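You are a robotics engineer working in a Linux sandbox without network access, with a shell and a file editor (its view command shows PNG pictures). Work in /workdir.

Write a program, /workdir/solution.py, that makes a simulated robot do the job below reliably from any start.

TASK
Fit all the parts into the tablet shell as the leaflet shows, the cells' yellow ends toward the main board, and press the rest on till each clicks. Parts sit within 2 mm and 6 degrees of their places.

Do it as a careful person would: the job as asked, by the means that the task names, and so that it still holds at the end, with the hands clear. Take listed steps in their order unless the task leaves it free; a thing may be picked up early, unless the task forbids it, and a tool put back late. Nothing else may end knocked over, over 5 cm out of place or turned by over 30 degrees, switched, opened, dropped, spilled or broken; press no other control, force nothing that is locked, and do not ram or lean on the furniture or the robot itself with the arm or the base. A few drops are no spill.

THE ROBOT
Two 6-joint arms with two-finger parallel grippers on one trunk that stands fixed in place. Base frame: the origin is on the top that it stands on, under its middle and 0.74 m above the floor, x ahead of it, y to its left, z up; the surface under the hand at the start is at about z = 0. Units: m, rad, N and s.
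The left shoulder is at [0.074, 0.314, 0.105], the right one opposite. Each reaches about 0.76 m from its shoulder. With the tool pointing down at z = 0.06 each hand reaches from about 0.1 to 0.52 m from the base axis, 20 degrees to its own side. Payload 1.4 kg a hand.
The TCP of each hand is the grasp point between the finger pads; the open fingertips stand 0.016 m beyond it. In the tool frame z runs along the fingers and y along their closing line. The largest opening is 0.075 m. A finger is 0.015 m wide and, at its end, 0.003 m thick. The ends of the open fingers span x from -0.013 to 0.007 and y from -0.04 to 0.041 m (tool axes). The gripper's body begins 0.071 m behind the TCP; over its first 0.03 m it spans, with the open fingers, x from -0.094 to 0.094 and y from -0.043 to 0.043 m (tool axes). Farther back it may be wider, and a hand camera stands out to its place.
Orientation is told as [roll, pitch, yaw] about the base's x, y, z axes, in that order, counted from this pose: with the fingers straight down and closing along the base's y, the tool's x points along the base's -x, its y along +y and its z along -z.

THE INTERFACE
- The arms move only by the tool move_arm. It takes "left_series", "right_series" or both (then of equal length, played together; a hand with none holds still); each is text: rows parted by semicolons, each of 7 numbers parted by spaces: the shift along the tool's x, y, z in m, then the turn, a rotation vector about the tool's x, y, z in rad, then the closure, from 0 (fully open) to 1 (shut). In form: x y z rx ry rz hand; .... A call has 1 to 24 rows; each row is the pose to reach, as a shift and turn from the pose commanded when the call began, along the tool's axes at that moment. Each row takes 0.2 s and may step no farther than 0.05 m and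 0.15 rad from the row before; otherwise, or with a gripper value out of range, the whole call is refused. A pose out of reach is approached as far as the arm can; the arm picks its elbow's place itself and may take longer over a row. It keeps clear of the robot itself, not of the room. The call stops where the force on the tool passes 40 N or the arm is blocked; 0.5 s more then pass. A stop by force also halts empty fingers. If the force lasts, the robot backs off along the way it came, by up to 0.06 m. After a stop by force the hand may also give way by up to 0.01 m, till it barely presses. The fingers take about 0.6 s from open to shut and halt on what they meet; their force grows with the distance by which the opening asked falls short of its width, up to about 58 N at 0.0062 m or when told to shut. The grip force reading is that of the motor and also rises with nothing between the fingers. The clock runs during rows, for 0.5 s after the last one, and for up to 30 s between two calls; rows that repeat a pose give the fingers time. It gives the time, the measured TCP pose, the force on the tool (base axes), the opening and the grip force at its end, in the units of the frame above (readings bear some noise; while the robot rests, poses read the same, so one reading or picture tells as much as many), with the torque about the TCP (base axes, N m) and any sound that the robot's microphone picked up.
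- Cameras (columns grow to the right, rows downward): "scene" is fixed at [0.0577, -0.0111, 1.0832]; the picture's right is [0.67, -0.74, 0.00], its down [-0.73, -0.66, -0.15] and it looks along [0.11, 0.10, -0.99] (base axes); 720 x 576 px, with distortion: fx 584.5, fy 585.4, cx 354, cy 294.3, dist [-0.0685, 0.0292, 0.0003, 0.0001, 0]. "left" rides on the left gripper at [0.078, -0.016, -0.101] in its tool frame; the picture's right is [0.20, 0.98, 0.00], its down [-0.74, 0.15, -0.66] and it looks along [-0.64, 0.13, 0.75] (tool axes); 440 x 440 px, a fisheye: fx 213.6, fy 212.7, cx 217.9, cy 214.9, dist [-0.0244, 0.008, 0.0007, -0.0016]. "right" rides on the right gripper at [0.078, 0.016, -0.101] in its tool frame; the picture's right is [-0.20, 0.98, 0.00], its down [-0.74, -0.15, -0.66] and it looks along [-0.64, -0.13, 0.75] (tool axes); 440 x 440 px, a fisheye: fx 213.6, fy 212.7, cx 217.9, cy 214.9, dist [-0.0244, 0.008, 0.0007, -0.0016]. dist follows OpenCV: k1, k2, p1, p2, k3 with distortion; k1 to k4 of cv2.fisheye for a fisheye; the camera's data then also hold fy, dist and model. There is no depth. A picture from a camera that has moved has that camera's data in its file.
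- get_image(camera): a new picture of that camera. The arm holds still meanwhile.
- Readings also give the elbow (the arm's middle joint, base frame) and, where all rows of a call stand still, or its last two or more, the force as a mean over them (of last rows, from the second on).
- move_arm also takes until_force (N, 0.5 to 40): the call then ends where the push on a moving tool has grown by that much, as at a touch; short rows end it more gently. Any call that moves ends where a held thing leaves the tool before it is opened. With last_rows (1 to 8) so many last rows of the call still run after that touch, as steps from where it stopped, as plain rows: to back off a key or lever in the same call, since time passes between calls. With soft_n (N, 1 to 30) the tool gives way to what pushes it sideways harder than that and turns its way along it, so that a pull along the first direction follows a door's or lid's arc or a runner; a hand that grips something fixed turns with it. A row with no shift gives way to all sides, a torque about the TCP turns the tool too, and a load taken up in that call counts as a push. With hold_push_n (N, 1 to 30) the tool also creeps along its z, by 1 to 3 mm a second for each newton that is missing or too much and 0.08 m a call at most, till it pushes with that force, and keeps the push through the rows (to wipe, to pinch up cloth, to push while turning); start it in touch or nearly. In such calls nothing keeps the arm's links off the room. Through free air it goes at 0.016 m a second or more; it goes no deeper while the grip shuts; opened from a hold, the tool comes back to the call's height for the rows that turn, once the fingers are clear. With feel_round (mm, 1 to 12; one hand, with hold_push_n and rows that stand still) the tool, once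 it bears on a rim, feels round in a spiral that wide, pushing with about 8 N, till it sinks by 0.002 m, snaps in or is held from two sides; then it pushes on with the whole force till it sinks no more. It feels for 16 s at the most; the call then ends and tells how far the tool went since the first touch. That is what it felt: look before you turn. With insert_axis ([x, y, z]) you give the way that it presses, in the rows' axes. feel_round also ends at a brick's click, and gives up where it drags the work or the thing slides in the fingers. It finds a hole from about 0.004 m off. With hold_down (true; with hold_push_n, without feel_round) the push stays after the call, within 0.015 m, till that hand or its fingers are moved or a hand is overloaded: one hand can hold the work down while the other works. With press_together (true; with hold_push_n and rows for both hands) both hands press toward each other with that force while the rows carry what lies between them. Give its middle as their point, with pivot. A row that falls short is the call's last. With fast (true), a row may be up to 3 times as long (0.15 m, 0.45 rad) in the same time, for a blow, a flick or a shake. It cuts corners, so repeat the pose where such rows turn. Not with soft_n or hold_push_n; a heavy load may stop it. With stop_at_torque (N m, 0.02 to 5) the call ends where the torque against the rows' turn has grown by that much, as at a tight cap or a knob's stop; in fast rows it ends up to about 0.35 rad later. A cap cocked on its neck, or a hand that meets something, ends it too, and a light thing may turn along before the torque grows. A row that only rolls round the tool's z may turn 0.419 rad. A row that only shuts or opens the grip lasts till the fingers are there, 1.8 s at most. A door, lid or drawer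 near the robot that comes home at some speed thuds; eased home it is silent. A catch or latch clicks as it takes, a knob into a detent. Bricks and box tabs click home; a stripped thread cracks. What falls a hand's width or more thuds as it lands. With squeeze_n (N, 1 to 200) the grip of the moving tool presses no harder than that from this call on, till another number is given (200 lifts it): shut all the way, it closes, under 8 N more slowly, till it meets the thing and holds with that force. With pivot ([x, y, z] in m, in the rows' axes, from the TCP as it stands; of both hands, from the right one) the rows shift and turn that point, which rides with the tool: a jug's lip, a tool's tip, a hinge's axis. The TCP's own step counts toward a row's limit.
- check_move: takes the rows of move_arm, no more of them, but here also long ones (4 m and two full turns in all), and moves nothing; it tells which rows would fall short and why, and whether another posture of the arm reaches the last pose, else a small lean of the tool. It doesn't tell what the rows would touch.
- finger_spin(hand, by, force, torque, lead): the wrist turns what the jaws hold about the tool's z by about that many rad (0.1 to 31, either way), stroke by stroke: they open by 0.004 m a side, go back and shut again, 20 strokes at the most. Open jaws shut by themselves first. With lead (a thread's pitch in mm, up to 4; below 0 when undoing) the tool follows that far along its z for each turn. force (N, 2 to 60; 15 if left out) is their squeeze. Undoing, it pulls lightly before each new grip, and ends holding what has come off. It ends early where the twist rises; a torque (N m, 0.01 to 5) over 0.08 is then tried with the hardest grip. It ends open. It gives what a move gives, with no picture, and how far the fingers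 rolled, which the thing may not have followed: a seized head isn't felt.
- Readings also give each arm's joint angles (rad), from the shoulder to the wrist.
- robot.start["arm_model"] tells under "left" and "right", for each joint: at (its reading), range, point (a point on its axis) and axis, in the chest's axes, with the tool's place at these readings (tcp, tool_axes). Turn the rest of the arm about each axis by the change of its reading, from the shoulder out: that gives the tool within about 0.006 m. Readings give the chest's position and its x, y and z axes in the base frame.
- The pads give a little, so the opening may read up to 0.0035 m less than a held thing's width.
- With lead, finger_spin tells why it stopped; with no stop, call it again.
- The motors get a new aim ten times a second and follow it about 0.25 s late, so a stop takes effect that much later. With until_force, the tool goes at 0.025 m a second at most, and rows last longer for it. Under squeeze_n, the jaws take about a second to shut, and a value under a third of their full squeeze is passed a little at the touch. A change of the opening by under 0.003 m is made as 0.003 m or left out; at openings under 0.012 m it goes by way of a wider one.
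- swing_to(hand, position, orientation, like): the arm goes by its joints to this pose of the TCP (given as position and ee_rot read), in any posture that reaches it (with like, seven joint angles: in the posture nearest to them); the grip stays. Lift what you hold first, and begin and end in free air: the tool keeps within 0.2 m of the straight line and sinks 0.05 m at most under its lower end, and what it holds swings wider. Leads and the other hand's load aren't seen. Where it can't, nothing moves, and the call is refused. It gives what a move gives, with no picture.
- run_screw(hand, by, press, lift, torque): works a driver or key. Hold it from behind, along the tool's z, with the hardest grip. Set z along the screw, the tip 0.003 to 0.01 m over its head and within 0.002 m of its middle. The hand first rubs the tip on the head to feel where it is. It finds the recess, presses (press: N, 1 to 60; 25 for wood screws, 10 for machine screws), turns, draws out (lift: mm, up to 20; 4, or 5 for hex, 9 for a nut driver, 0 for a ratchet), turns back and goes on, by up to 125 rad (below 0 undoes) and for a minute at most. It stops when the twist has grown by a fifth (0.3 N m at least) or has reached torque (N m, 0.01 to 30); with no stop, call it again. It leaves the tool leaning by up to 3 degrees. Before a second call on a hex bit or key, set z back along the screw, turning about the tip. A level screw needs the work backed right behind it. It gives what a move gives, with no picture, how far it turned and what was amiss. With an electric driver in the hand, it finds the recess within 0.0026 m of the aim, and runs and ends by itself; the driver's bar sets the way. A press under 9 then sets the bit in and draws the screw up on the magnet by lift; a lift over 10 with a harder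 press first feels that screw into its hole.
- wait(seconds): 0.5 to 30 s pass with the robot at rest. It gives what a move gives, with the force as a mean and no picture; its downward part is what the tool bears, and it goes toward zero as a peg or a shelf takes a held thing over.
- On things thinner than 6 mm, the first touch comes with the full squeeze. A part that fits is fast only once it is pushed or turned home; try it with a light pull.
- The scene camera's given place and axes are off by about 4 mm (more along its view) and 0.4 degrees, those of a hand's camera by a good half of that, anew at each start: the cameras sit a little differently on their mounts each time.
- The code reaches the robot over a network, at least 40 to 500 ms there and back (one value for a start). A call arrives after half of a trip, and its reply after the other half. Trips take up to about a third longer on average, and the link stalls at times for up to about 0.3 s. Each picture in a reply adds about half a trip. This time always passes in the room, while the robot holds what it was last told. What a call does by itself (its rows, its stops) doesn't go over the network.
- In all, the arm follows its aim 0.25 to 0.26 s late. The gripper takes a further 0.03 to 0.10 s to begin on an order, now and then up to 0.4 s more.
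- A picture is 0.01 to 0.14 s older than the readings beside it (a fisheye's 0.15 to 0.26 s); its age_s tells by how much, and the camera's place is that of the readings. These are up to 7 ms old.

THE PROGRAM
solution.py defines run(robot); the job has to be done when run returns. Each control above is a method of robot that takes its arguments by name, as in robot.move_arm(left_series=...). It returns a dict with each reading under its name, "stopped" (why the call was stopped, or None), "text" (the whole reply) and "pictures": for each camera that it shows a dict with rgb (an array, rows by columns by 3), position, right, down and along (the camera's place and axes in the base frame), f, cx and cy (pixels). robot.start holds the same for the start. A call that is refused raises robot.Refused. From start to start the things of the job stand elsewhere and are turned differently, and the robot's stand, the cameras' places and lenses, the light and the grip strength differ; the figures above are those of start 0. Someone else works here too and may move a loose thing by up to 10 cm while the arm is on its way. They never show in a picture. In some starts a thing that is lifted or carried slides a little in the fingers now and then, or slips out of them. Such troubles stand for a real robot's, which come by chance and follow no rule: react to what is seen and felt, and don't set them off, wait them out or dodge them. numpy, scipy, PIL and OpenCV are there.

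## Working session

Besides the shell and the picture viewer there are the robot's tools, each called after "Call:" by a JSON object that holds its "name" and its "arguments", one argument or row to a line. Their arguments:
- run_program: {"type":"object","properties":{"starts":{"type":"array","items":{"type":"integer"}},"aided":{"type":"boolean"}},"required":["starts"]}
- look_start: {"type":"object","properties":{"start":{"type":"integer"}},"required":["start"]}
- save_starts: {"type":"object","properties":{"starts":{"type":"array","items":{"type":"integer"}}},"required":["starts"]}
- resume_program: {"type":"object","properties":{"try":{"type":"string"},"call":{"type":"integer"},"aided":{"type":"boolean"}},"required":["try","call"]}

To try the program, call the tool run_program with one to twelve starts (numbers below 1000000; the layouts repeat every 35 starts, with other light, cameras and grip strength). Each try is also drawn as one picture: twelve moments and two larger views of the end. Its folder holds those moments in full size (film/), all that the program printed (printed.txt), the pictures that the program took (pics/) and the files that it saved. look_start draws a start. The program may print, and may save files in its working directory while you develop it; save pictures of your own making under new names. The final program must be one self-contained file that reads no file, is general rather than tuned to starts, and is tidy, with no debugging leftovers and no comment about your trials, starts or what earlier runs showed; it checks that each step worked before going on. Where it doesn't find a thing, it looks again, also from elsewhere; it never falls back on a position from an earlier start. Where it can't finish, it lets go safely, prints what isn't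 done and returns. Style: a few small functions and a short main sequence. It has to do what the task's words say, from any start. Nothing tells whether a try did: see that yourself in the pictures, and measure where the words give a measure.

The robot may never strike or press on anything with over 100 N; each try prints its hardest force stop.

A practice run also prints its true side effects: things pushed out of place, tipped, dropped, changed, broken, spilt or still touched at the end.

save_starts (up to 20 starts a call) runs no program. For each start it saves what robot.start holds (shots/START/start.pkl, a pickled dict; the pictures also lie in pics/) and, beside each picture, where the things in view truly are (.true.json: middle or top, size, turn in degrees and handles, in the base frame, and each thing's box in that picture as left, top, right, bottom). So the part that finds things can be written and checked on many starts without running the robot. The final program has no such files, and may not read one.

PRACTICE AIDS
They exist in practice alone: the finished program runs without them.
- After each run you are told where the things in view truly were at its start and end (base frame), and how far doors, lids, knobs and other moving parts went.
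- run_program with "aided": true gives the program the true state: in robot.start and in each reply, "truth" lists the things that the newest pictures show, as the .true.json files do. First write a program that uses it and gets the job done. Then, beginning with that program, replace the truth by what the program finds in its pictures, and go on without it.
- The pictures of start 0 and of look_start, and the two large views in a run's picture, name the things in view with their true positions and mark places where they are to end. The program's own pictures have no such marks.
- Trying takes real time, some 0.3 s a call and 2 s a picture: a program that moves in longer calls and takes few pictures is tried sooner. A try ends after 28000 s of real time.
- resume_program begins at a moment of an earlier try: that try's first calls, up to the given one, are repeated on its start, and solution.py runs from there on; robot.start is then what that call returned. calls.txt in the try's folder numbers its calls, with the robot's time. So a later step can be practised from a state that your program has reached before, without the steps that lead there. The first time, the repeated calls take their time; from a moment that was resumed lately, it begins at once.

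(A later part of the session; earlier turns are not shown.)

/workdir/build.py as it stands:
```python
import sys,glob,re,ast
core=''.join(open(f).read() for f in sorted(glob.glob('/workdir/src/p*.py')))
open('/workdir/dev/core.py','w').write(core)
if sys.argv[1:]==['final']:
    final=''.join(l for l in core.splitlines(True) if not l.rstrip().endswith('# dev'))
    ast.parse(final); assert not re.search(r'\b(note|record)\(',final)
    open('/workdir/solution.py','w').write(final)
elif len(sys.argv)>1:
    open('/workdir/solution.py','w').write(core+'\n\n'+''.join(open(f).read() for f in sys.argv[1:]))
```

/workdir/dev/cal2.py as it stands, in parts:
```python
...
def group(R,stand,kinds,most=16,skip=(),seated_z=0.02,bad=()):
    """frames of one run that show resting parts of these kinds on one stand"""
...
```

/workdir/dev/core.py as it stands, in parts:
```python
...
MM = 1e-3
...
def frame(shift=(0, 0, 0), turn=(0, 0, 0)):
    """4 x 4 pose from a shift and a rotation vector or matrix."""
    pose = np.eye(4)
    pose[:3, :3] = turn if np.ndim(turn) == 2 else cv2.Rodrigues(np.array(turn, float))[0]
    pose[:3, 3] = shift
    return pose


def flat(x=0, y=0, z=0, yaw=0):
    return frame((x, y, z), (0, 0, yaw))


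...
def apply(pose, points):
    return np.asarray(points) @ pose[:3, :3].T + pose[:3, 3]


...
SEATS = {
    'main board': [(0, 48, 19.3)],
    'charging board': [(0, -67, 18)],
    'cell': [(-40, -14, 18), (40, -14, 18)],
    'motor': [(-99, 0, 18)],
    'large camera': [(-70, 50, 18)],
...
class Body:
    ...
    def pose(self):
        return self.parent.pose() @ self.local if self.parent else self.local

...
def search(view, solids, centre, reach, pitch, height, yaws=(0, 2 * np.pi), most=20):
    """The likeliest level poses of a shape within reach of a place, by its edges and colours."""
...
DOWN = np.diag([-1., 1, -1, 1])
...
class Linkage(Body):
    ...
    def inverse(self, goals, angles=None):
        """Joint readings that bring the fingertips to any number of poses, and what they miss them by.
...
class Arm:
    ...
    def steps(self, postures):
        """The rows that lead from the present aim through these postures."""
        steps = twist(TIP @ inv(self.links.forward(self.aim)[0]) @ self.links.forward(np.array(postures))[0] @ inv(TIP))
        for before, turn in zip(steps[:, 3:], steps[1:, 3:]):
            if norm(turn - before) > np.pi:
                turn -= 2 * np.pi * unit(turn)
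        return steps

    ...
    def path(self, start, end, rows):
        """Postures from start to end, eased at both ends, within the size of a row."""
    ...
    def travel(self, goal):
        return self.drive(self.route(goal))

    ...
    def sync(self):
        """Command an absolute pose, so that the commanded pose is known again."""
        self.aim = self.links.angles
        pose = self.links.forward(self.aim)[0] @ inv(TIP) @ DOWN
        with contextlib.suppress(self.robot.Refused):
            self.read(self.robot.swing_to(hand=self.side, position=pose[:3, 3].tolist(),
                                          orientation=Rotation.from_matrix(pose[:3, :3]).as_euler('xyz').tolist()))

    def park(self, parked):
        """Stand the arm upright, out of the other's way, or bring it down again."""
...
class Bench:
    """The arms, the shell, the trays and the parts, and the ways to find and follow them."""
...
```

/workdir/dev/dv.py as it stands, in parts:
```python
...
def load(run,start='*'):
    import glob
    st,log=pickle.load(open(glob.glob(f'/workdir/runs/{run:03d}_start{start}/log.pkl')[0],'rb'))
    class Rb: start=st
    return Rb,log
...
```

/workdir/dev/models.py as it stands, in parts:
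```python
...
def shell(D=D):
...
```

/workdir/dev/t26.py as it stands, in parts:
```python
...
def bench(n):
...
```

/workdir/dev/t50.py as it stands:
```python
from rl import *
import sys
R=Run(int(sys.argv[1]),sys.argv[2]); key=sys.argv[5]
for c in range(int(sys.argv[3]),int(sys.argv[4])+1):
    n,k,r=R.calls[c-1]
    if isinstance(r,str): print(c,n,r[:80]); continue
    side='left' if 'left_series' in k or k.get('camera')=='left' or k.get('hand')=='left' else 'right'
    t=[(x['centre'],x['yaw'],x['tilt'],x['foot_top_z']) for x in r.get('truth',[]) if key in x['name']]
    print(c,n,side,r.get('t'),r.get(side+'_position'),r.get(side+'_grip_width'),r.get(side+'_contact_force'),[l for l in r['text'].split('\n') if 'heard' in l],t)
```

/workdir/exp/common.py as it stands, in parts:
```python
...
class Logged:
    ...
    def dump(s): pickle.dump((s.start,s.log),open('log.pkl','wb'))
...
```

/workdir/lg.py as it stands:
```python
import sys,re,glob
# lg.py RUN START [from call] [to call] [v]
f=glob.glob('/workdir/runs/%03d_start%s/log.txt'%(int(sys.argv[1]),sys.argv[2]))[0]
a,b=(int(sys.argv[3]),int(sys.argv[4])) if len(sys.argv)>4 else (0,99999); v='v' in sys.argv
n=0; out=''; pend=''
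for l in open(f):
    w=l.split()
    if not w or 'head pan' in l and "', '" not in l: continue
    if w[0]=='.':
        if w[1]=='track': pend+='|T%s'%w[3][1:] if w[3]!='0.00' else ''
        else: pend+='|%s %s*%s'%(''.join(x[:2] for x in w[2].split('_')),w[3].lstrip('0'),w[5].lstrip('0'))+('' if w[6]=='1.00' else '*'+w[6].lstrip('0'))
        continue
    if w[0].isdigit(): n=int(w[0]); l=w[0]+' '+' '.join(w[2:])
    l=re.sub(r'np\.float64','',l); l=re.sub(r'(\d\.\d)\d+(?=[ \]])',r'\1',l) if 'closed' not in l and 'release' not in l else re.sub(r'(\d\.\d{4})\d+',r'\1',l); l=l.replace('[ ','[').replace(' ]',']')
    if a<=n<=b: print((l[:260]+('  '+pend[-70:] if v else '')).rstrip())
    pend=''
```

```bash
cd /workdir && cat > /tmp/q.py <<'EOF'
import sys; sys.path.insert(0,'/workdir/dev')
import pickle,numpy as np
np.set_printoptions(precision=3,suppress=True,linewidth=200)
calls,fits=pickle.load(open('/workdir/runs/030_start286/log.pkl','rb'))
for i in range(398,420):
    n,k,r=calls[i]
    if isinstance(r,str): print(i+1,n,r[:200]); continue
    tr=[t for t in r.get('truth',[]) if 'speaker' in str(t.get('name'))] if 'truth' in r else []
    print(i+1,n,r.get('right_position'),r.get('right_ee_rot'),r.get('right_joint angles'),r.get('right_grip_width'),r.get('right_contact_force'),r.get('stopped'))
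    if n=='check_move' or r.get('stopped'): print('    ',[l for l in r['text'].split('\n') if not l.startswith(('left_','right_','chest','t:'))])
EOF
python3 /tmp/q.py | cut -c1-420; cd dev; python3 t50.py 30 286 392 436 "speaker box" | cut -c1-250 | head -40
```

```text
399 get_image None None None None None None
400 move_arm [0.1643, -0.3262, 0.0391] [-0.007, 0.241, -1.63] [-0.824, -0.37, 0.0, 2.539, 1.147, 1.403, 0.791] 0.0335 [0.1, 0.0, 1.1] None
401 get_image None None None None None None
402 move_arm [0.1641, -0.3263, 0.039] [-0.005, 0.236, -1.627] [-0.82, -0.377, 0.0, 2.541, 1.145, 1.405, 0.792] 0.0335 [1.1, -1.1, 0.0] None
403 get_image None None None None None None
404 move_arm [0.1636, -0.3262, 0.0384] [-0.007, 0.236, -1.628] [-0.82, -0.377, 0.0, 2.543, 1.145, 1.407, 0.792] 0.0455 [-0.1, 0.0, 0.8] None
405 move_arm [0.1636, -0.3262, 0.0385] [-0.007, 0.236, -1.628] [-0.822, -0.375, 0.0, 2.543, 1.145, 1.407, 0.792] 0.0455 [0.2, -0.9, -0.1] stopped in row 1 (right hand): the arm was blocked (arm near the robot's body); the commanded pose is now the measured one
     ["right joints allow a turn about the tool's z of: [0.0, -0.873]", 'head pan, tilt: [-0.738, 1.026]', 'stops so far: 1', "stopped in row 1 (right hand): the arm was blocked (arm near the robot's body); the commanded pose is now the measured one"]
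406 swing_to [0.1636, -0.3262, 0.0384] [-0.007, 0.236, -1.628] [-0.822, -0.377, 0.0, 2.543, 1.145, 1.407, 0.792] 0.0455 [-0.8, 0.6, 0.4] None
407 get_image None None None None None None
408 check_move None None None None None None
     ["right hand would fall short: row 1 (row 1: the arm would meet the robot's body; short by 0.035 m and 0.0 rad; another posture of the arm reaches the last pose)"]
409 move_arm [0.1636, -0.3265, 0.0384] [-0.007, 0.236, -1.632] [-0.824, -0.375, 0.0, 2.543, 1.145, 1.407, 0.792] 0.0378 [0.9, 0.0, 0.2] stopped in row 1 (right hand): the arm was blocked (arm near the robot's body); the commanded pose is now the measured one
     ["right hand out of reach, approached as far as the arm can: row 1 (row 1: the arm would meet the robot's body; short by 0.016 m and 0.0 rad)", "right joints allow a turn about the tool's z of: [0.0, -0.873]", 'head pan, tilt: [-0.738, 1.026]', 'stops so far: 2', "stopped in row 1 (right hand): the arm was blocked (arm near the robot's body); the commanded pose is now the measured one"]
410 swing_to [0.1636, -0.3265, 0.0384] [-0.007, 0.236, -1.632] [-0.824, -0.375, 0.0, 2.543, 1.145, 1.407, 0.792] 0.0331 [0.2, 0.3, 0.2] None
411 move_arm [0.1636, -0.3265, 0.0384] [-0.007, 0.236, -1.632] [-0.824, -0.375, 0.0, 2.543, 1.145, 1.407, 0.792] 0.0331 [0.2, -0.2, 0.0] None
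412 get_image None None None None None None
413 move_arm [0.167, -0.3211, 0.0399] [-0.021, 0.33, -0.829] [-0.473, -0.099, 0.0, 2.381, 1.178, 1.478, 0.337] 0.0331 [-0.9, 0.2, 0.4] None
414 get_image None None None None None None
415 move_arm [0.1658, -0.3198, 0.0403] [-0.024, 0.342, -0.831] [-0.471, -0.094, 0.0, 2.381, 1.183, 1.475, 0.34] 0.0331 [-0.2, 0.2, -0.1] None
416 get_image None None None None None None
417 move_arm [0.1658, -0.3194, 0.0371] [-0.019, 0.342, -0.829] [-0.473, -0.087, 0.0, 2.389, 1.169, 1.473, 0.337] 0.0331 [0.6, -0.5, 2.4] None
418 move_arm [0.166, -0.3197, 0.0358] [-0.021, 0.346, -0.831] [-0.475, -0.08, 0.0, 2.391, 1.162, 1.471, 0.335] 0.0331 [2.6, -3.4, 13.3] None
419 move_arm [0.1652, -0.3195, 0.0339] [-0.021, 0.363, -0.831] [-0.48, -0.061, 0.0, 2.391, 1.161, 1.468, 0.33] 0.0331 [5.2, -4.2, 22.0] None
420 move_arm [0.1646, -0.3191, 0.0306] [-0.014, 0.381, -0.834] [-0.49, -0.04, 0.0, 2.396, 1.15, 1.459, 0.321] 0.0335 [5.3, -10.2, 30.3] None
392 get_image right None None None None [] [([0.263, -0.311, 0.021], -90.0, 0, [0.018, 0.024]), ([0.167, -0.509, 0.021], -90.0, 0, [0.018, 0.024]), ([0.22, -0.177, 0.015], -90.0, 0, [0.012, 0.018]), ([0.263, -0.509, 0.021], -90.0, 0, [0.018, 0.024])]
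393 move_arm right 437.0 [0.2214, -0.179, 0.0341] 0.0335 [-0.3, -0.3, 0.1] [] [([0.263, -0.311, 0.021], -90.0, 0, [0.018, 0.024]), ([0.167, -0.509, 0.021], -90.0, 0, [0.018, 0.024]), ([0.22, -0.176, 0.015], -90.0, 0, [0.012, 0.018]), ([0.263, -0.509,
394 get_image right None None None None [] [([0.263, -0.311, 0.021], -90.0, 0, [0.018, 0.024]), ([0.167, -0.509, 0.021], -90.0, 0, [0.018, 0.024]), ([0.22, -0.176, 0.015], -90.0, 0, [0.012, 0.018]), ([0.263, -0.509, 0.021], -90.0, 0, [0.018, 0.024])]
395 move_arm right 438.9 [0.2206, -0.1796, 0.0694] 0.0335 [-0.7, -0.1, -0.9] [] [([0.263, -0.311, 0.021], -90.0, 0, [0.018, 0.024]), ([0.167, -0.509, 0.021], -90.0, 0, [0.018, 0.024]), ([0.219, -0.176, 0.05], -90.0, 0, [0.047, 0.053]), ([0.263, -0.50
396 move_arm right 442.2 [0.1632, -0.325, 0.0645] 0.0335 [-0.4, 0.9, 0.2] [] [([0.263, -0.311, 0.021], -90.0, 0, [0.018, 0.024]), ([0.167, -0.509, 0.021], -90.0, 0, [0.018, 0.024]), ([0.167, -0.309, 0.05], -90.0, 0, [0.047, 0.054]), ([0.263, -0.509, 
397 get_image right None None None None [] [([0.263, -0.311, 0.021], -90.0, 0, [0.018, 0.024]), ([0.167, -0.509, 0.021], -90.0, 0, [0.018, 0.024]), ([0.167, -0.309, 0.05], -90.0, 0, [0.047, 0.053]), ([0.263, -0.509, 0.021], -90.0, 0, [0.018, 0.024])]
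398 move_arm right 443.9 [0.1637, -0.3257, 0.0432] 0.0335 [0.5, -1.2, 1.0] [] [([0.263, -0.311, 0.021], -90.0, 0, [0.018, 0.024]), ([0.167, -0.509, 0.021], -90.0, 0, [0.018, 0.024]), ([0.168, -0.31, 0.029], -90.0, 1, [0.026, 0.033]), ([0.263, -0.509,
399 get_image right None None None None [] [([0.263, -0.311, 0.021], -90.0, 0, [0.018, 0.024]), ([0.167, -0.509, 0.021], -90.0, 0, [0.018, 0.024]), ([0.167, -0.31, 0.029], -90.0, 1, [0.026, 0.033]), ([0.263, -0.509, 0.021], -90.0, 0, [0.018, 0.024])]
400 move_arm right 445.4 [0.1643, -0.3262, 0.0391] 0.0335 [0.1, 0.0, 1.1] [] [([0.263, -0.311, 0.021], -90.0, 0, [0.018, 0.024]), ([0.167, -0.509, 0.021], -90.0, 0, [0.018, 0.024]), ([0.168, -0.311, 0.025], -90.0, 1, [0.022, 0.029]), ([0.263, -0.509,
401 get_image right None None None None [] [([0.263, -0.311, 0.021], -90.0, 0, [0.018, 0.024]), ([0.167, -0.509, 0.021], -90.0, 0, [0.018, 0.024]), ([0.167, -0.31, 0.025], -90.0, 1, [0.021, 0.028]), ([0.263, -0.509, 0.021], -90.0, 0, [0.018, 0.024])]
402 move_arm right 446.9 [0.1641, -0.3263, 0.039] 0.0335 [1.1, -1.1, 0.0] [] [([0.263, -0.311, 0.021], -90.0, 0, [0.018, 0.024]), ([0.167, -0.509, 0.021], -90.0, 0, [0.018, 0.024]), ([0.168, -0.311, 0.025], -90.0, 1, [0.021, 0.028]), ([0.263, -0.509,
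403 get_image right None None None None [] [([0.263, -0.311, 0.021], -90.0, 0, [0.018, 0.024]), ([0.167, -0.509, 0.021], -90.0, 0, [0.018, 0.024]), ([0.168, -0.311, 0.025], -90.0, 1, [0.021, 0.028]), ([0.263, -0.509, 0.021], -90.0, 0, [0.018, 0.024])
404 move_arm right 448.6 [0.1636, -0.3262, 0.0384] 0.0455 [-0.1, 0.0, 0.8] [] [([0.263, -0.311, 0.021], -90.0, 0, [0.018, 0.024]), ([0.167, -0.509, 0.021], -90.0, 0, [0.018, 0.024]), ([0.167, -0.311, 0.022], -90.0, 0, [0.019, 0.025]), ([0.263, -0.509
405 move_arm right 449.3 [0.1636, -0.3262, 0.0385] 0.0455 [0.2, -0.9, -0.1] [] [([0.263, -0.311, 0.021], -90.0, 0, [0.018, 0.024]), ([0.167, -0.509, 0.021], -90.0, 0, [0.018, 0.024]), ([0.167, -0.311, 0.022], -90.0, 0, [0.019, 0.025]), ([0.263, -0.50
406 swing_to right 450.1 [0.1636, -0.3262, 0.0384] 0.0455 [-0.8, 0.6, 0.4] [] [([0.263, -0.311, 0.021], -90.0, 0, [0.018, 0.024]), ([0.167, -0.509, 0.021], -90.0, 0, [0.018, 0.024]), ([0.167, -0.311, 0.022], -90.0, 0, [0.019, 0.025]), ([0.263, -0.509
407 get_image right None None None None [] [([0.263, -0.311, 0.021], -90.0, 0, [0.018, 0.024]), ([0.167, -0.509, 0.021], -90.0, 0, [0.018, 0.024]), ([0.167, -0.311, 0.022], -90.0, 0, [0.019, 0.025]), ([0.263, -0.509, 0.021], -90.0, 0, [0.018, 0.024])
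408 check_move right None None None None [] [([0.263, -0.311, 0.021], -90.0, 0, [0.018, 0.024]), ([0.167, -0.509, 0.021], -90.0, 0, [0.018, 0.024]), ([0.167, -0.311, 0.022], -90.0, 0, [0.019, 0.025]), ([0.263, -0.509, 0.021], -90.0, 0, [0.018, 0.024]
409 move_arm right 451.5 [0.1636, -0.3265, 0.0384] 0.0378 [0.9, 0.0, 0.2] [] [([0.263, -0.311, 0.021], -90.0, 0, [0.018, 0.024]), ([0.167, -0.509, 0.021], -90.0, 0, [0.018, 0.024]), ([0.167, -0.311, 0.022], -90.0, 0, [0.019, 0.025]), ([0.263, -0.509,
410 swing_to right 452.3 [0.1636, -0.3265, 0.0384] 0.0331 [0.2, 0.3, 0.2] [] [([0.263, -0.311, 0.021], -90.0, 0, [0.018, 0.024]), ([0.167, -0.509, 0.021], -90.0, 0, [0.018, 0.024]), ([0.167, -0.311, 0.022], -91.0, 0, [0.019, 0.025]), ([0.263, -0.509,
411 move_arm right 453.5 [0.1636, -0.3265, 0.0384] 0.0331 [0.2, -0.2, 0.0] [] [([0.263, -0.311, 0.021], -90.0, 0, [0.018, 0.024]), ([0.167, -0.509, 0.021], -90.0, 0, [0.018, 0.024]), ([0.167, -0.311, 0.022], -91.0, 0, [0.019, 0.025]), ([0.263, -0.509
412 get_image right None None None None [] [([0.263, -0.311, 0.021], -90.0, 0, [0.018, 0.024]), ([0.167, -0.509, 0.021], -90.0, 0, [0.018, 0.024]), ([0.167, -0.311, 0.022], -91.0, 0, [0.019, 0.025]), ([0.263, -0.509, 0.021], -90.0, 0, [0.018, 0.024])
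413 move_arm right 456.4 [0.167, -0.3211, 0.0399] 0.0331 [-0.9, 0.2, 0.4] [] [([0.263, -0.311, 0.021], -90.0, 0, [0.018, 0.024]), ([0.167, -0.509, 0.021], -90.0, 0, [0.018, 0.024]), ([0.166, -0.312, 0.026], -45.0, 5, [0.022, 0.03]), ([0.263, -0.509, 
414 get_image right None None None None [] [([0.263, -0.311, 0.021], -90.0, 0, [0.018, 0.024]), ([0.167, -0.509, 0.021], -90.0, 0, [0.018, 0.024]), ([0.166, -0.312, 0.026], -45.0, 5, [0.022, 0.03]), ([0.263, -0.509, 0.021], -90.0, 0, [0.018, 0.024])]
415 move_arm right 457.9 [0.1658, -0.3198, 0.0403] 0.0331 [-0.2, 0.2, -0.1] [] [([0.263, -0.311, 0.021], -90.0, 0, [0.018, 0.024]), ([0.167, -0.509, 0.021], -90.0, 0, [0.018, 0.024]), ([0.164, -0.311, 0.026], -45.0, 6, [0.022, 0.03]), ([0.263, -0.509
416 get_image right None None None None [] [([0.263, -0.311, 0.021], -90.0, 0, [0.018, 0.024]), ([0.167, -0.509, 0.021], -90.0, 0, [0.018, 0.024]), ([0.164, -0.31, 0.026], -45.0, 6, [0.022, 0.03]), ([0.263, -0.509, 0.021], -90.0, 0, [0.018, 0.024])]
417 move_arm right 459.3 [0.1658, -0.3194, 0.0371] 0.0331 [0.6, -0.5, 2.4] [] [([0.263, -0.311, 0.021], -90.0, 0, [0.018, 0.024]), ([0.167, -0.509, 0.021], -90.0, 0, [0.018, 0.024]), ([0.165, -0.31, 0.023], -45.0, 6, [0.019, 0.028]), ([0.263, -0.509,
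418 move_arm right 461.5 [0.166, -0.3197, 0.0358] 0.0331 [2.6, -3.4, 13.3] [] [([0.263, -0.311, 0.021], -90.0, 0, [0.018, 0.024]), ([0.167, -0.509, 0.021], -90.0, 0, [0.018, 0.024]), ([0.164, -0.31, 0.023], -45.0, 6, [0.019, 0.027]), ([0.263, -0.509,
419 move_arm right 463.6 [0.1652, -0.3195, 0.0339] 0.0331 [5.2, -4.2, 22.0] [] [([0.263, -0.311, 0.021], -90.0, 0, [0.018, 0.024]), ([0.167, -0.509, 0.021], -90.0, 0, [0.018, 0.024]), ([0.164, -0.31, 0.023], -45.0, 7, [0.019, 0.027]), ([0.263, -0.509
420 move_arm right 465.8 [0.1646, -0.3191, 0.0306] 0.0335 [5.3, -10.2, 30.3] [] [([0.263, -0.311, 0.021], -90.0, 0, [0.018, 0.024]), ([0.167, -0.509, 0.021], -90.0, 0, [0.018, 0.024]), ([0.165, -0.31, 0.023], -45.0, 9, [0.019, 0.028]), ([0.263, -0.50
421 move_arm right 468.0 [0.1646, -0.3192, 0.0305] 0.0335 [5.6, -10.9, 32.2] [] [([0.263, -0.311, 0.021], -90.0, 0, [0.018, 0.024]), ([0.167, -0.509, 0.021], -90.0, 0, [0.018, 0.024]), ([0.165, -0.31, 0.023], -45.0, 9, [0.019, 0.028]), ([0.263, -0.50
422 move_arm right 469.2 [0.1622, -0.3141, 0.0425] 0.0335 [0.2, 0.2, -1.2] [] [([0.263, -0.311, 0.021], -90.0, 0, [0.018, 0.024]), ([0.167, -0.509, 0.021], -90.0, 0, [0.018, 0.024]), ([0.161, -0.305, 0.031], -44.0, 8, [0.027, 0.036]), ([0.263, -0.509
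423 move_arm right 470.3 [0.1621, -0.3124, 0.0866] 0.0335 [0.0, -0.4, -1.5] [] [([0.263, -0.311, 0.021], -90.0, 0, [0.018, 0.024]), ([0.167, -0.509, 0.021], -90.0, 0, [0.018, 0.024]), ([0.161, -0.304, 0.075], -44.0, 7, [0.071, 0.079]), ([0.263, -0.50
424 swing_to right 471.1 [0.162, -0.3126, 0.0865] 0.0335 [0.7, -0.7, -0.1] [] [([0.263, -0.311, 0.021], -90.0, 0, [0.018, 0.024]), ([0.167, -0.509, 0.021], -90.0, 0, [0.018, 0.024]), ([0.161, -0.304, 0.075], -44.0, 7, [0.071, 0.079]), ([0.263, -0.509
425 get_image right None None None None [] [([0.263, -0.311, 0.021], -90.0, 0, [0.018, 0.024]), ([0.167, -0.509, 0.021], -90.0, 0, [0.018, 0.024]), ([0.161, -0.304, 0.075], -44.0, 7, [0.071, 0.079]), ([0.263, -0.509, 0.021], -90.0, 0, [0.018, 0.024])
426 check_move right None None None None [] [([0.263, -0.311, 0.021], -90.0, 0, [0.018, 0.024]), ([0.167, -0.509, 0.021], -90.0, 0, [0.018, 0.024]), ([0.161, -0.304, 0.075], -44.0, 7, [0.071, 0.079]), ([0.263, -0.509, 0.021], -90.0, 0, [0.018, 0.024]
427 move_arm right 475.1 [0.1624, -0.3265, 0.0605] 0.0434 [0.3, 0.1, 0.9] [] [([0.263, -0.311, 0.021], -90.0, 0, [0.018, 0.024]), ([0.167, -0.509, 0.021], -90.0, 0, [0.018, 0.024]), ([0.142, -0.249, 0.006], -171.0, 11, [0.0, 0.013]), ([0.263, -0.509,
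428 get_image right None None None None [] [([0.263, -0.311, 0.021], -90.0, 0, [0.018, 0.024]), ([0.167, -0.509, 0.021], -90.0, 0, [0.018, 0.024]), ([0.142, -0.249, 0.006], -171.0, 11, [0.0, 0.013]), ([0.263, -0.509, 0.021], -90.0, 0, [0.018, 0.024])
429 move_arm right 477.4 [0.1605, -0.3216, 0.1008] 0.0434 [-1.0, 0.0, -0.5] [] [([0.263, -0.311, 0.021], -90.0, 0, [0.018, 0.024]), ([0.167, -0.509, 0.021], -90.0, 0, [0.018, 0.024]), ([0.142, -0.249, 0.006], -171.0, 11, [0.0, 0.013]), ([0.263, -0.50
430 swing_to right 478.2 [0.1603, -0.322, 0.1005] 0.0434 [-0.1, 0.1, 0.0] [] [([0.263, -0.311, 0.021], -90.0, 0, [0.018, 0.024]), ([0.167, -0.509, 0.021], -90.0, 0, [0.018, 0.024]), ([0.142, -0.249, 0.006], -171.0, 11, [0.0, 0.013]), ([0.263, -0.509,
431 get_image right None None None None [] [([0.263, -0.311, 0.021], -90.0, 0, [0.018, 0.024]), ([0.167, -0.509, 0.021], -90.0, 0, [0.018, 0.024]), ([0.142, -0.249, 0.006], -171.0, 11, [0.0, 0.013]), ([0.263, -0.509, 0.021], -90.0, 0, [0.018, 0.024])
```

```bash
cd /workdir; cat dev/t26.py | head -50; cat exp/reach.py | head -50; ls shots | head -50 | tr '\n' ' '
```

```text
from layouts import *
import core,sys
core.note=print; core.record=lambda *a:0
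def bench(n):
    class R: start=pickle.load(open(f'/workdir/shots/{n}/start.pkl','rb'))
    B=Bench(R); L=layout(n)
    if n==2: L['shell']=flat(.312,-.11,0,-np.pi/2)
    for th in [B.shell]+B.trays:
        T=L.get(NEW.get(th.name,th.name))
        if T is None: T=flat(.25,L['shell'][1,3]+(.29 if th.name=='left tray' else -.29),0,-np.pi/2)
        B.lay(th,T,None)
    loose=list(L['loose'])
    for p in B.parts:
        if not p.parent:
            c=[l for l in loose if l[0]==NEW.get(p.name,p.name)]
            if c:
                loose=[l for l in loose if l is not c[0]]; T=c[0][1].copy(); T[2,3]=max(0,T[2,3]); p.put(None,T,[0]*6); p.found=True
    return B
if __name__=='__main__':
  for n in eval(sys.argv[1]):
    B=bench(n); out=[]; t=time.process_time()
    for name in core.SEATS:
        for part in [p for p in B.parts if p.name==name and p.found]:
            s=''.join(x[:2] for x in name.split())+':'
            for it in range(3):
                cost,arm,grip,width,sh,mark,target=cheapest(B,part)
                if cost==np.inf: s+='INF'; break
                lean=np.arccos(-grip[2,2])
                s+='%s%.0f%s'%(arm.side[0].upper(),cost,'h%d'%mark[0]*(name=='main board')+'s'*int(sh))+('/%.1f'%lean if lean>.01 else '')
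                part.put(B.shell,target,[0]*6)
                if target[2,3]: part.seat=target; break
                s+='>'
            out.append(s)
    print(n,'%.0fs'%(time.process_time()-t),' '.join(out),flush=True)
import pickle
def note(*a): pass
def record(*a): pass
def run(robot):
    bench=Bench(robot); out=[]; rng=np.random.default_rng(int(abs(robot.start['left_position'][0])*1e4))
    for arm in bench.arms: arm.sync()
    bench.park(bench.arms[0]); arm=bench.arms[1]; L=arm.links
    arm.travel(flat(.3,-.2,.15,.4)@DOWN)
    while len(out)<1300:
        if rng.random()<.55:
            a=rng.uniform(-1.6,2.2); p=L.base[:2]+rng.uniform(.07,.22)*np.array([np.cos(a),np.sin(a)])
        else: p=rng.uniform([-.02,-.2],[.2,.2])
        pose=flat(*p,rng.choice([0,.02,.06]),rng.uniform(-np.pi,np.pi))@frame(turn=(0,rng.choice([0,0,rng.uniform(-.55,.3)]),0))@DOWN
        q,miss=L.inverse(pose)
        if norm(miss[:3])>MM or norm(miss[3:])>.01: continue
        hi=L.inverse(raised(pose,.08),q)[0]
        path=np.array([arm.aim+(hi-arm.aim)*s for s in np.linspace(.125,1,8)]+[q])
        rows=twist(TIP@inv(L.forward(arm.aim)[0])@L.forward(path)[0]@inv(TIP))
        try: r=robot.check_move(right_series=';'.join(' '.join('%.6f'%v for v in (*s,.5)) for s in rows))['text']
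        except robot.Refused as e: r='refused '+str(e)
        out.append((pose,q,r))
    pickle.dump((robot.start['arm_model'],out),open('reach.pkl','wb'))
0 1 10 11 12 13 14 15 16 17 18 19 2 20 21 22 23 24 25 26 27 28 29 3 30 31 32 33 34 4 5 6 7 8 9 
```

```bash
cd /workdir/dev && python3 - <<'EOF'
from t26 import *
for n in range(35):
    B=bench(n); sh=B.shell.pose()
    seats=np.array([apply(sh,np.array(s)*MM) for nm in core.SEATS for s in core.SEATS[nm]])
    d=np.array([norm(seats[:,:2]-a.links.base[:2],axis=1) for a in B.arms])
    print(n,(sh[:2,3]*1e3).round(), 'near %.3f'%d.min(), 'far %.3f'%d.min(0).max(), end=' | ' if n%3<2 else '\n')
EOF
find /workdir/runs -name reach.pkl
```

```text
0 [324.  90.] near 0.243 far 0.427 | 1 [308. -10.] near 0.277 far 0.421 | 2 [ 312. -110.] near 0.224 far 0.417
3 [304.  90.] near 0.225 far 0.412 | 4 [304. -10.] near 0.274 far 0.418 | 5 [ 312. -410.] near 0.204 far 0.366
6 [ 208. -406.] near 0.100 far 0.284 | 7 [ 312. -106.] near 0.225 far 0.419 | 8 [ 324. -206.] near 0.216 far 0.367
9 [312. -58.] near 0.249 far 0.417 | 10 [312.  94.] near 0.230 far 0.421 | 11 [ 300. -214.] near 0.192 far 0.342
12 [308.  86.] near 0.231 far 0.412 | 13 [ 312. -202.] near 0.204 far 0.359 | 14 [ 260. -358.] near 0.145 far 0.293
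15 [ 312. -206.] near 0.204 far 0.357 | 16 [ 312. -202.] near 0.204 far 0.359 | 17 [ 256. -354.] near 0.140 far 0.288
18 [ 324. -318.] near 0.198 far 0.333 | 19 [ 316. -410.] near 0.208 far 0.369 | 20 [ 312. -410.] near 0.204 far 0.366
21 [ 304. -114.] near 0.214 far 0.408 | 22 [320.  86.] near 0.241 far 0.421 | 23 [312.  90.] near 0.232 far 0.418
24 [308.  86.] near 0.231 far 0.412 | 25 [ 308. -206.] near 0.200 far 0.353 | 26 [ 324. -410.] near 0.216 far 0.375
27 [320. -58.] near 0.256 far 0.423 | 28 [312. -10.] near 0.279 far 0.424 | 29 [ 312. -110.] near 0.223 far 0.416
30 [312.  90.] near 0.232 far 0.418 | 31 [324. -50.] near 0.264 far 0.421 | 32 [ 308. -414.] near 0.201 far 0.365
33 [312.  -6.] near 0.282 far 0.427 | 34 [320.  98.] near 0.236 far 0.429 | /workdir/runs/016_start36/reach.pkl
/workdir/runs/016_start1/reach.pkl
```

```bash
cd /workdir && cat > exp/near.py <<'EOF'
import pickle
def note(*a): pass
def record(*a): pass
def run(robot):
    bench=Bench(robot); out=[]
    for arm in bench.arms: arm.sync()
    bench.arms[0].park(True); arm=bench.arms[1]; L=arm.links
    arm.travel(flat(.3,-.314,.12,0)@DOWN)
    cases=[(yaw,lean,0,z,.5) for yaw in np.arange(-8,8)*np.pi/8 for lean in (-.4,-.2,0,.15,.3,.45,.6) for z in (.02,.05)]
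    cases+=[(yaw,lean,roll,.02,.5) for yaw in np.arange(-2,2)*np.pi/2 for lean in (-.3,0,.15,.3,.45) for roll in (-.3,-.15,.15,.3)]
    cases+=[(yaw,lean,0,.02,c) for yaw in np.arange(-2,2)*np.pi/2 for lean in (0,.3) for c in (0,1)]
    xs=np.linspace(.215,.14,16)
    for yaw,lean,roll,z,c in cases:
        poses=np.array([flat(x,-.311,z,yaw)@frame(turn=(roll,lean,0))@DOWN for x in xs])
        q,miss=L.inverse(poses)
        ok=(norm(miss[:,:3],axis=1)<MM)&(norm(miss[:,3:],axis=1)<.01)
        if not ok[0]: continue
        n=len(ok) if ok.all() else ok.argmin()
        path=np.array([arm.aim+(q[0]-arm.aim)*s for s in np.linspace(.125,1,8)]+list(q[:n]))
        try: r=robot.check_move(right_series=';'.join(' '.join('%.6f'%v for v in (*s,c)) for s in arm.steps(path)))['text']
        except robot.Refused as e: r='refused '+str(e)
        out.append(((yaw,lean,roll,z,c),poses[:n],q[:n],r))
    pickle.dump((robot.start['arm_model'],out),open('near.pkl','wb'))
EOF
python3 build.py exp/near.py
```

```text
(no output)
```

Call:
{"name": "run_program", "arguments": {
  "starts": [286],
  "aided": true
}}

```text
start 286: the program ran to its end; ended at 25 s after 249 calls; force stops 0; side effects: none; picture: runs/031_start286/film.png
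truly, at the start (base frame, m): battery cell middle [0.229, -0.008, 0.002], turned 104.0 degrees; battery cell middle [-0.044, -0.344, 0.002], turned -174.0 degrees; main board middle [0.054, -0.45, 0.002], turned 142.0 degrees; short ribbon middle [0.063, -0.713, 0.013], turned -98.0 degrees; short ribbon middle [0.057, -0.757, 0.013], turned -98.0 degrees; speaker box middle [0.22, -0.089, 0.015], turned -90.0 degrees; speaker box middle [0.22, -0.133, 0.015], turned -90.0 degrees; speaker box middle [0.22, -0.177, 0.015], turned -90.0 degrees; speaker box middle [0.22, -0.221, 0.015], turned -90.0 degrees; large camera middle [0.15, -0.155, 0.015], turned -90.0 degrees; small camera middle [0.15, -0.205, 0.015], turned -90.0 degrees; vibration motor middle [0.15, -0.105, 0.014], turned -90.0 degrees; charging board middle [0.072, -0.647, 0.014], turned 82.0 degrees; long ribbon middle [0.191, -0.778, 0.013], turned -98.0 degrees; long shield can middle [0.132, -0.709, 0.013], turned -98.0 degrees; short shield can middle [0.14, -0.65, 0.013], turned -98.0 degrees
truly, at the end (base frame, m): battery cell middle [0.229, -0.008, 0.002], turned 104.0 degrees; battery cell middle [-0.044, -0.344, 0.002], turned -174.0 degrees; main board middle [0.054, -0.45, 0.002], turned 142.0 degrees; short ribbon middle [0.063, -0.713, 0.013], turned -98.0 degrees; short ribbon middle [0.057, -0.757, 0.013], turned -98.0 degrees; speaker box middle [0.22, -0.089, 0.015], turned -90.0 degrees; speaker box middle [0.22, -0.133, 0.015], turned -90.0 degrees; speaker box middle [0.22, -0.177, 0.015], turned -90.0 degrees; speaker box middle [0.22, -0.221, 0.015], turned -90.0 degrees; large camera middle [0.15, -0.155, 0.015], turned -90.0 degrees; small camera middle [0.15, -0.205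, 0.015], turned -90.0 degrees; vibration motor middle [0.15, -0.105, 0.014], turned -90.0 degrees; charging board middle [0.072, -0.647, 0.014], turned 82.0 degrees; long ribbon middle [0.191, -0.778, 0.013], turned -98.0 degrees; long shield can middle [0.132, -0.709, 0.013], turned -98.0 degrees; short shield can middle [0.14, -0.65, 0.013], turned -98.0 degrees
```

```bash
cd /workdir/dev && cat > t90.py <<'EOF'
import pickle,re,numpy as np
model,out=pickle.load(open('/workdir/runs/031_start286/near.pkl','rb'))
res={}
for case,poses,q,r in out:
    m=re.search(r'fall short: row ([\d, ]+)',r)
    rows=[int(x) for x in m.group(1).replace(' ','').split(',') if x] if m else []
    rows=[x-9 for x in rows if x>8]
    n=len(q)
    # first bad row in the trailing run
    bad=n
    while bad-1 in rows: bad-=1
    res[case]=('%3d%s'%(round(poses[bad-1][0,3]*1e3),'k' if bad==n else ' ') if bad else ' -- ')
if __name__=='__main__':
  for z in (.02,.05):
    print('z',z,'leans',(-.4,-.2,0,.15,.3,.45,.6))
    for yaw in np.arange(-8,8)*np.pi/8:
        print('%5.0f'%np.degrees(yaw),*[res.get((yaw,l,0,z,.5),'    ') for l in (-.4,-.2,0,.15,.3,.45,.6)])
  print('roll (-.3,-.15,.15,.3) x lean (-.3,0,.15,.3,.45)')
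  for yaw in np.arange(-2,2)*np.pi/2:
    print('%5.0f'%np.degrees(yaw),' | '.join(' '.join(res.get((yaw,l,r,.02,.5),'    ') for l in (-.3,0,.15,.3,.45)) for r in (-.3,-.15,.15,.3)))
  print('closure 0/1')
  for yaw in np.arange(-2,2)*np.pi/2:
    print('%5.0f'%np.degrees(yaw),*[res.get((yaw,l,0,.02,c),'    ') for l in (0,.3) for c in (0,1)])
EOF
python3 t90.py
```

```text
z 0.02 leans (-0.4, -0.2, 0, 0.15, 0.3, 0.45, 0.6)
 -180                                   
 -158                           --   -- 
 -135                 --   --   --   -- 
 -112      195  200  200  195  200  200 
  -90 190  190  190  190  185  175  165 
  -68 200  190  180  170  155  140k 140k
  -45 190  175  150  140k 140k 140k 140k
  -22  --  205  180  165  155  145  140k
    0  --   --   --  200  180  160  145 
   22  --   --  215  200  180  160  145 
   45 195  185  170  170  170  160  155 
   68 195  195  190  180  175  165  150 
   90 190  190  190  190  185  185  180 
  112      205  210  210  205  210  210 
  135                 --   --   --   -- 
  158                                -- 
z 0.05 leans (-0.4, -0.2, 0, 0.15, 0.3, 0.45, 0.6)
 -180                                   
 -158                           --   -- 
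 -135                 --   --   --   -- 
 -112      185  190  195  195  195  195 
  -90 190  190  185  185  180  175  170 
  -68 195  190  180  170  160  155  145 
  -45 180  165  150  145  140k 140k 140k
  -22 210  170  155  145  140k 140k 140k
    0  --   --  205  180  160  150  140k
   22  --   --  195  175  160  150  140k
   45 195  180  170  160  150  145  145 
   68 195  190  185  180  170  165  160 
   90 180  185  185  185  185  185  180 
  112      195k 200  205  205  205  205 
  135                 --   --   --   -- 
  158                                -- 
roll (-.3,-.15,.15,.3) x lean (-.3,0,.15,.3,.45)
 -180                          |                          |                          |                         
  -90 165  165  165  160  155  | 180  180  175  170  165  | 205  205  200  195  185  | 215  210  210  200  190 
    0  --  205  180  160  145  |  --  215  195  175  155  |  --   --  200  180  160  |  --  215  195  170  150 
   90 215  210  200  195  190  | 205  200  200  195  190  | 180  180  175  175  175  | 160  165  165  165  160 
closure 0/1
 -180                    
  -90 190  190  185  185 
    0  --   --  180  180 
   90 190  190  185  185 
```

```bash
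cd /workdir/dev && python3 - <<'EOF'
from t90 import *
np.set_printoptions(precision=2,suppress=True,linewidth=200)
for case,poses,q,r in out:
    if abs(abs(case[0])-np.pi/2)<.01 and case[1] in (.15,.3) and case[2]==0 and case[4]==.5 or (case[0]==0 and case[1]==.3 and case[2]==0 and case[4]==.5): print(np.array(case),q[-1],r[:330])
calls,fits=pickle.load(open('/workdir/runs/030_start286/log.pkl','rb'))
for i in range(374,384):
    n,k,r=calls[i]
    if n=='check_move': print(i+1,k[list(k)[0]].count(';')+1,r['text'][:300])
EOF
```

```text
[-1.57  0.15  0.    0.02  0.5 ] [-0.8  -0.57  2.62  1.2   1.47  0.77] right hand would fall short: row 15, 16, 17, 18, 19, 20, 21, 22, 23, 24 (row 15: the arm would meet the robot's body; short by 0.003 m and 0.0 rad; no clear posture reaches the last pose from here)
[-1.57  0.15  0.    0.05  0.5 ] [-0.8  -0.6   2.51  1.34  1.47  0.77] right hand would fall short: row 16, 17, 18, 19, 20, 21, 22, 23, 24 (row 16: the arm would meet the robot's body; short by 0.004 m and 0.0 rad; no clear posture reaches the last pose from here)
[-1.57  0.3   0.    0.02  0.5 ] [-0.93 -0.4   2.59  1.19  1.39  0.62] right hand would fall short: row 16, 17, 18, 19, 20, 21, 22, 23, 24 (row 16: the arm would meet the robot's body; short by 0.003 m and 0.0 rad; no clear posture reaches the last pose from here)
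[-1.57  0.3   0.    0.05  0.5 ] [-0.93 -0.44  2.49  1.34  1.39  0.62] right hand would fall short: row 17, 18, 19, 20, 21, 22, 23, 24 (row 17: the arm would meet the robot's body; short by 0.005 m and 0.0 rad; no clear posture reaches the last pose from here)
[0.   0.3  0.   0.02 0.5 ] [-0.06 -0.18  2.45  1.17  1.59 -0.06] right hand would fall short: row 17, 18, 19, 20, 21, 22, 23, 24 (row 17: the arm would meet the robot's body; short by 0.005 m and 0.0 rad; no clear posture reaches the last pose from here; it does with the tool turned by [-0.349, 0.367, 0.105] rad about the base axes)
[0.   0.3  0.   0.05 0.5 ] [-0.06 -0.23  2.36  1.31  1.59 -0.06] right hand would fall short: row 21, 22, 23, 24 (row 21: the arm would meet the robot's body; short by 0.007 m and 0.0 rad; no clear posture reaches the last pose from here; it does with the tool turned by [-0.506, 0.0, 0.157] rad about the base axes)
[1.57 0.15 0.   0.02 0.5 ] [ 0.64 -0.66  2.65  1.24  1.69 -0.92] right hand would fall short: row 15, 16, 17, 18, 19, 20, 21, 22, 23, 24 (row 15: the arm would meet the robot's body; short by 0.005 m and 0.0 rad; no clear posture reaches the last pose from here)
[1.57 0.15 0.   0.05 0.5 ] [ 0.64 -0.68  2.54  1.37  1.69 -0.92] right hand would fall short: row 16, 17, 18, 19, 20, 21, 22, 23, 24 (row 16: the arm would meet the robot's body; short by 0.004 m and 0.0 rad; no clear posture reaches the last pose from here)
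[1.57 0.3  0.   0.02 0.5 ] [ 0.82 -0.49  2.64  1.22  1.77 -0.73] right hand would fall short: row 16, 17, 18, 19, 20, 21, 22, 23, 24 (row 16: the arm would meet the robot's body; short by 0.007 m and 0.0 rad; no clear posture reaches the last pose from here)
[1.57 0.3  0.   0.05 0.5 ] [ 0.82 -0.53  2.54  1.36  1.77 -0.73] right hand would fall short: row 16, 17, 18, 19, 20, 21, 22, 23, 24 (row 16: the arm would meet the robot's body; short by 0.004 m and 0.0 rad; no clear posture reaches the last pose from here)
375 6 every row is in reach
376 4 right hand would fall short: row 4 (row 4: the arm would meet the robot's body; short by 0.03 m and 0.0 rad; no clear posture reaches the last pose from here; it does with the tool turned by [-0.175, 0.192, 0.035] rad about the base axes)
377 6 every row is in reach
378 4 right hand would fall short: row 3, 4 (row 3: the arm would meet the robot's body; short by 0.009 m and 0.017 rad; no clear posture reaches the last pose from here; it does with the tool turned by [0.017, 0.262, 0.0] rad about the base axes)
379 6 every row is in reach
380 4 right hand would fall short: row 3, 4 (row 3: the arm would meet the robot's body; short by 0.029 m and 0.017 rad; no clear posture reaches the last pose from here; it does with the tool turned by [-0.349, 0.384, 0.017] rad about the base axes)
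381 8 every row is in reach
382 6 every row is in reach
```

```bash
cd /workdir && python3 lg.py 30 294 531 720 | grep -v " miss " | cut -c1-170 | head -70
```

```text
531 DONE long ribbon [0.1 0.4 0.0 -0.7 0. 13.]
531 PART short ribbon 0
531 plan 1.8 right lean 0.0 (0, 0, np.False_) False [-40. 25.4 22.9]
545 closed 0.0111 [0.2 -0.6 -0.02 0.16 -1.29 -3.49] plan z -3.8 [0.4 -0.9 1.7]
546 clasp [-0.0 0.5 0.7 6.7 -0.3 0.1]
549 in hand [-0.06 0.54 0.85 13.1 0.37 3.69] release 0.0058 0.05
559 drop [0.2 -0.2 5.2 4.2 3.6 -4.4]
562 shifted [0.1 4.6 1.1 16.7 -7.3 -27.1]
562 lies [0.4 4.4 2.1 16.7 -7.3 -31.5]
563 centre [0.4 4.4 0.] right (1, 2, np.False_) True
573 squeezed 0.0 [0.5 -1.0 1.6 0.0 1.6 1.8]
577 centred [0.9 1.5 0.5 35.4 13.1 -13.0] 0.7165501165501166
578 centre [0.9 1.5 0.] right (1, 2, np.False_) True
588 squeezed 0.0 [-0.1 0.7 1.5 -3.2 -1.0 1.0]
592 centred [1.1 -0.7 0.6 35.9 8.5 -4.0] 0.7782439782439782
593 centre [1.1 -0.7 0.] right (0, 0, np.False_) False
601 squeezed 0.0 [0.2 0.3 0.6 0.8 0.6 0.1]
605 centred [0.4 -1.1 0.6 33.7 2.7 17.8] 0.875
606 centre [0.4 -1.1 0.] right (1, 2, np.False_) True
620 squeezed 0.0 [-0.2 1.1 1.7 -3.1 3.5 -0.8]
624 centred [0.7 -1.1 0.7 37.4 11.5 12.0] 0.7999999999999999
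625 centre [0.7 -1.1 0.] right (0, 0, np.False_) False
633 squeezed 0.0 [0.3 0.3 0.1 2.2 2.4 -3.9]
637 centred [0.2 -1.4 0.5 32.6 4.6 15.5] 0.819984802431611
638 centre [0.2 -1.4 0.] right (1, 2, np.False_) True
648 squeezed 0.0 [0.3 1.4 1.6 -4.6 -2.2 0.8]
652 centred [0.2 -1.6 0.5 37.2 5.3 5.9] 0.7272727272727273
652 PART short ribbon 1
652 plan 2.6 right lean 0.0 (3, 0, np.False_) True [-40. 25.4 22.9]
668 closed 0.0114 [-0.42 0.04 -3.06 1.42 1.79 0.64] plan z -0.7 [0.5 -1.3 5.2]
669 clasp [-0.0 -0.0 1.8 1.5 -5.5 -2.6]
670 ! move_arm ['heard: pop']
673 in hand [-0.09 -0.06 1.7 -4.51 -3.28 -3.85] release 0.0037 0.51
679 drop [-0.4 0.0 4.1 7.1 -4.3 1.7]
682 lies [-0.4 -0.4 1.4 26.1 -2.2 -8.1]
686 laid [-0.5 -0.5 1.6 33.0 -2.5 -9.9]
692 press (0, 0) 13 [-1.1 0. 12.1] ['snap']
695 DONE short ribbon [-0.0 0.6 0.2 0.0 -0.0 -0.0]
695 SECURE short ribbon
699 laid [-0.1 1.3 0.3 -0.0 -0.1 -3.4]
703 press (0, 0) 13 [0.7 0.2 12.9] []
704 press (0, 0) 22 [-2. -0.6 21.6] []
705 press (0, 0) 30 [-4. 0.1 27.9] []
706 press (0, 0) 30 [-3.8 -0.1 30.2] []
710 SECURE long can
714 laid [-0.3 0.3 0.6 -1.1 -1.4 -9.3]
718 press (0, 0) 13 [0.2 -1. 13.5] []
719 press (0, 0) 22 [-1.4 0.9 21.7] ['snap']
```

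```bash
cd /workdir/dev && cat t50.py | head -20; cat > t91.py <<'EOF'
# t91.py RUN START from to "truth name": true pose in shell axes (mm) whenever it changes
import sys,pickle,numpy as np,glob
run,start,a,b,name=sys.argv[1:6]
calls,fits=pickle.load(open('/workdir/runs/%03d_start%s/log.pkl'%(int(run),start),'rb'))
last=None
for i in range(int(a)-1,min(int(b),len(calls))):
    n,k,r=calls[i]
    if isinstance(r,str) or 'truth' not in r: continue
    T=r['truth']; T=T if isinstance(T,list) else T.get('things',T)
    s=[(tuple(np.round(np.array(t.get('middle',t.get('top')))*1e3).astype(int).tolist()),t.get('turn'),t.get('tilt')) for t in T if t.get('name')==name]
    if s!=last: print(i+1,n,s)
    last=s
EOF
python3 - <<'EOF'
import pickle
calls,fits=pickle.load(open('/workdir/runs/030_start294/log.pkl','rb'))
print([t for t in calls[576][2]['truth'] if 'ribbon' in str(t)][:1])
EOF
```

```text
from rl import *
import sys
R=Run(int(sys.argv[1]),sys.argv[2]); key=sys.argv[5]
for c in range(int(sys.argv[3]),int(sys.argv[4])+1):
    n,k,r=R.calls[c-1]
    if isinstance(r,str): print(c,n,r[:80]); continue
    side='left' if 'left_series' in k or k.get('camera')=='left' or k.get('hand')=='left' else 'right'
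    t=[(x['centre'],x['yaw'],x['tilt'],x['foot_top_z']) for x in r.get('truth',[]) if key in x['name']]
    print(c,n,side,r.get('t'),r.get(side+'_position'),r.get(side+'_grip_width'),r.get(side+'_contact_force'),[l for l in r['text'].split('\n') if 'heard' in l],t)
[{'name': 'short ribbon', 'centre': [0.105, -0.656, 0.013], 'size': [0.012, 0.03, 0.002], 'yaw': -94.0, 'tilt': 0, 'foot_top_z': [0.012, 0.014]}]
```

```bash
cd /workdir/dev && cat > t91.py <<'EOF'
# t91.py RUN START from to "truth name" [x y]: true pose (mm) whenever it changes (only within 30 mm of x y if given)
import sys,pickle,numpy as np,glob
run,start,a,b,name=sys.argv[1:6]; near=np.array([float(v) for v in sys.argv[6:8]])
calls,fits=pickle.load(open('/workdir/runs/%03d_start%s/log.pkl'%(int(run),start),'rb'))
last=None
for i in range(int(a)-1,min(int(b),len(calls))):
    n,k,r=calls[i]
    if isinstance(r,str) or 'truth' not in r: continue
    s=[(*np.round(np.array(t['centre'])*1e3).astype(int).tolist(),t['yaw'],t['tilt']) for t in r['truth'] if name in t['name']]
    s=[x for x in s if not len(near) or np.linalg.norm(np.array(x[:2])-near)<30]
    if s!=last: print(i+1,n[:4],r.get('right_grip_width'),s)
    last=s
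EOF
python3 t91.py 30 294 555 700 "short ribbon" 290 -320; python3 t91.py 30 294 555 730 "long shield"
```

```text
555 get_ None [(296, -321, 25, -92.0, 3)]
560 move 0.0219 [(296, -321, 24, -91.0, 1)]
572 move 0.0451 [(296, -321, 24, -91.0, 0)]
573 move 0.0304 [(292, -321, 24, -90.0, 1)]
587 move 0.0384 [(292, -321, 24, -90.0, 0)]
588 move 0.0299 [(290, -321, 24, -90.0, 0)]
590 move 0.0389 [(289, -321, 24, -90.0, 0)]
601 move 0.0111 [(289, -320, 24, -88.0, 0)]
620 move 0.0303 [(289, -321, 24, -90.0, 0)]
633 move 0.0111 [(289, -320, 24, -88.0, 0)]
647 move 0.0391 [(289, -320, 24, -89.0, 0)]
648 move 0.0303 [(289, -320, 24, -90.0, 0)]
668 move 0.0114 [(289, -320, 24, -91.0, 1)]
670 move 0.0112 [(283, -320, 57, -91.0, 1)]
672 move 0.0112 [(289, -320, 52, -91.0, 1)]
674 move 0.0112 [(289, -320, 32, -91.0, 1)]
676 move 0.0112 [(289, -320, 28, -91.0, 2)]
678 move 0.0112 [(290, -319, 28, -90.0, 1)]
680 move 0.0243 [(290, -319, 24, -90.0, 3)]
692 move 0.0 [(291, -319, 24, -90.0, 2)]
693 move 0.0 [(291, -320, 25, -90.0, 0)]
555 get_ None [(319, -336, 23, -90.0, 0)]
572 move 0.0451 [(319, -336, 22, -90.0, 0)]
573 move 0.0304 [(319, -336, 23, -90.0, 0)]
587 move 0.0384 [(319, -336, 22, -90.0, 0)]
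588 move 0.0299 [(319, -336, 23, -90.0, 0)]
619 move 0.0389 [(319, -336, 22, -90.0, 0)]
620 move 0.0303 [(319, -336, 23, -90.0, 0)]
621 move 0.0393 [(319, -336, 22, -90.0, 0)]
622 move 0.0393 [(319, -336, 23, -90.0, 0)]
647 move 0.0391 [(319, -336, 22, -90.0, 0)]
648 move 0.0303 [(319, -336, 23, -90.0, 0)]
649 move 0.0389 [(319, -336, 23, -91.0, 0)]
650 move 0.0393 [(319, -336, 23, -90.0, 0)]
670 move 0.0112 [(314, -336, 56, -90.0, 1)]
672 move 0.0112 [(320, -336, 50, -90.0, 1)]
674 move 0.0112 [(320, -336, 30, -90.0, 1)]
676 move 0.0112 [(320, -336, 26, -90.0, 2)]
677 get_ None [(320, -336, 25, -90.0, 2)]
678 move 0.0112 [(320, -336, 26, -92.0, 1)]
680 move 0.0243 [(319, -336, 24, -92.0, 0)]
692 move 0.0 [(319, -336, 24, -92.0, 2)]
693 move 0.0 [(319, -336, 24, -91.0, 0)]
702 move 0.0 [(319, -336, 24, -91.0, 2)]
704 move 0.0 [(319, -336, 23, -91.0, 1)]
707 move 0.0 [(319, -336, 24, -90.0, 0)]
718 move 0.0 [(319, -336, 23, -90.0, 1)]
719 move 0.0 [(319, -336, 22, -90.0, 0)]
720 move 0.0 [(319, -336, 23, -90.0, 0)]
```

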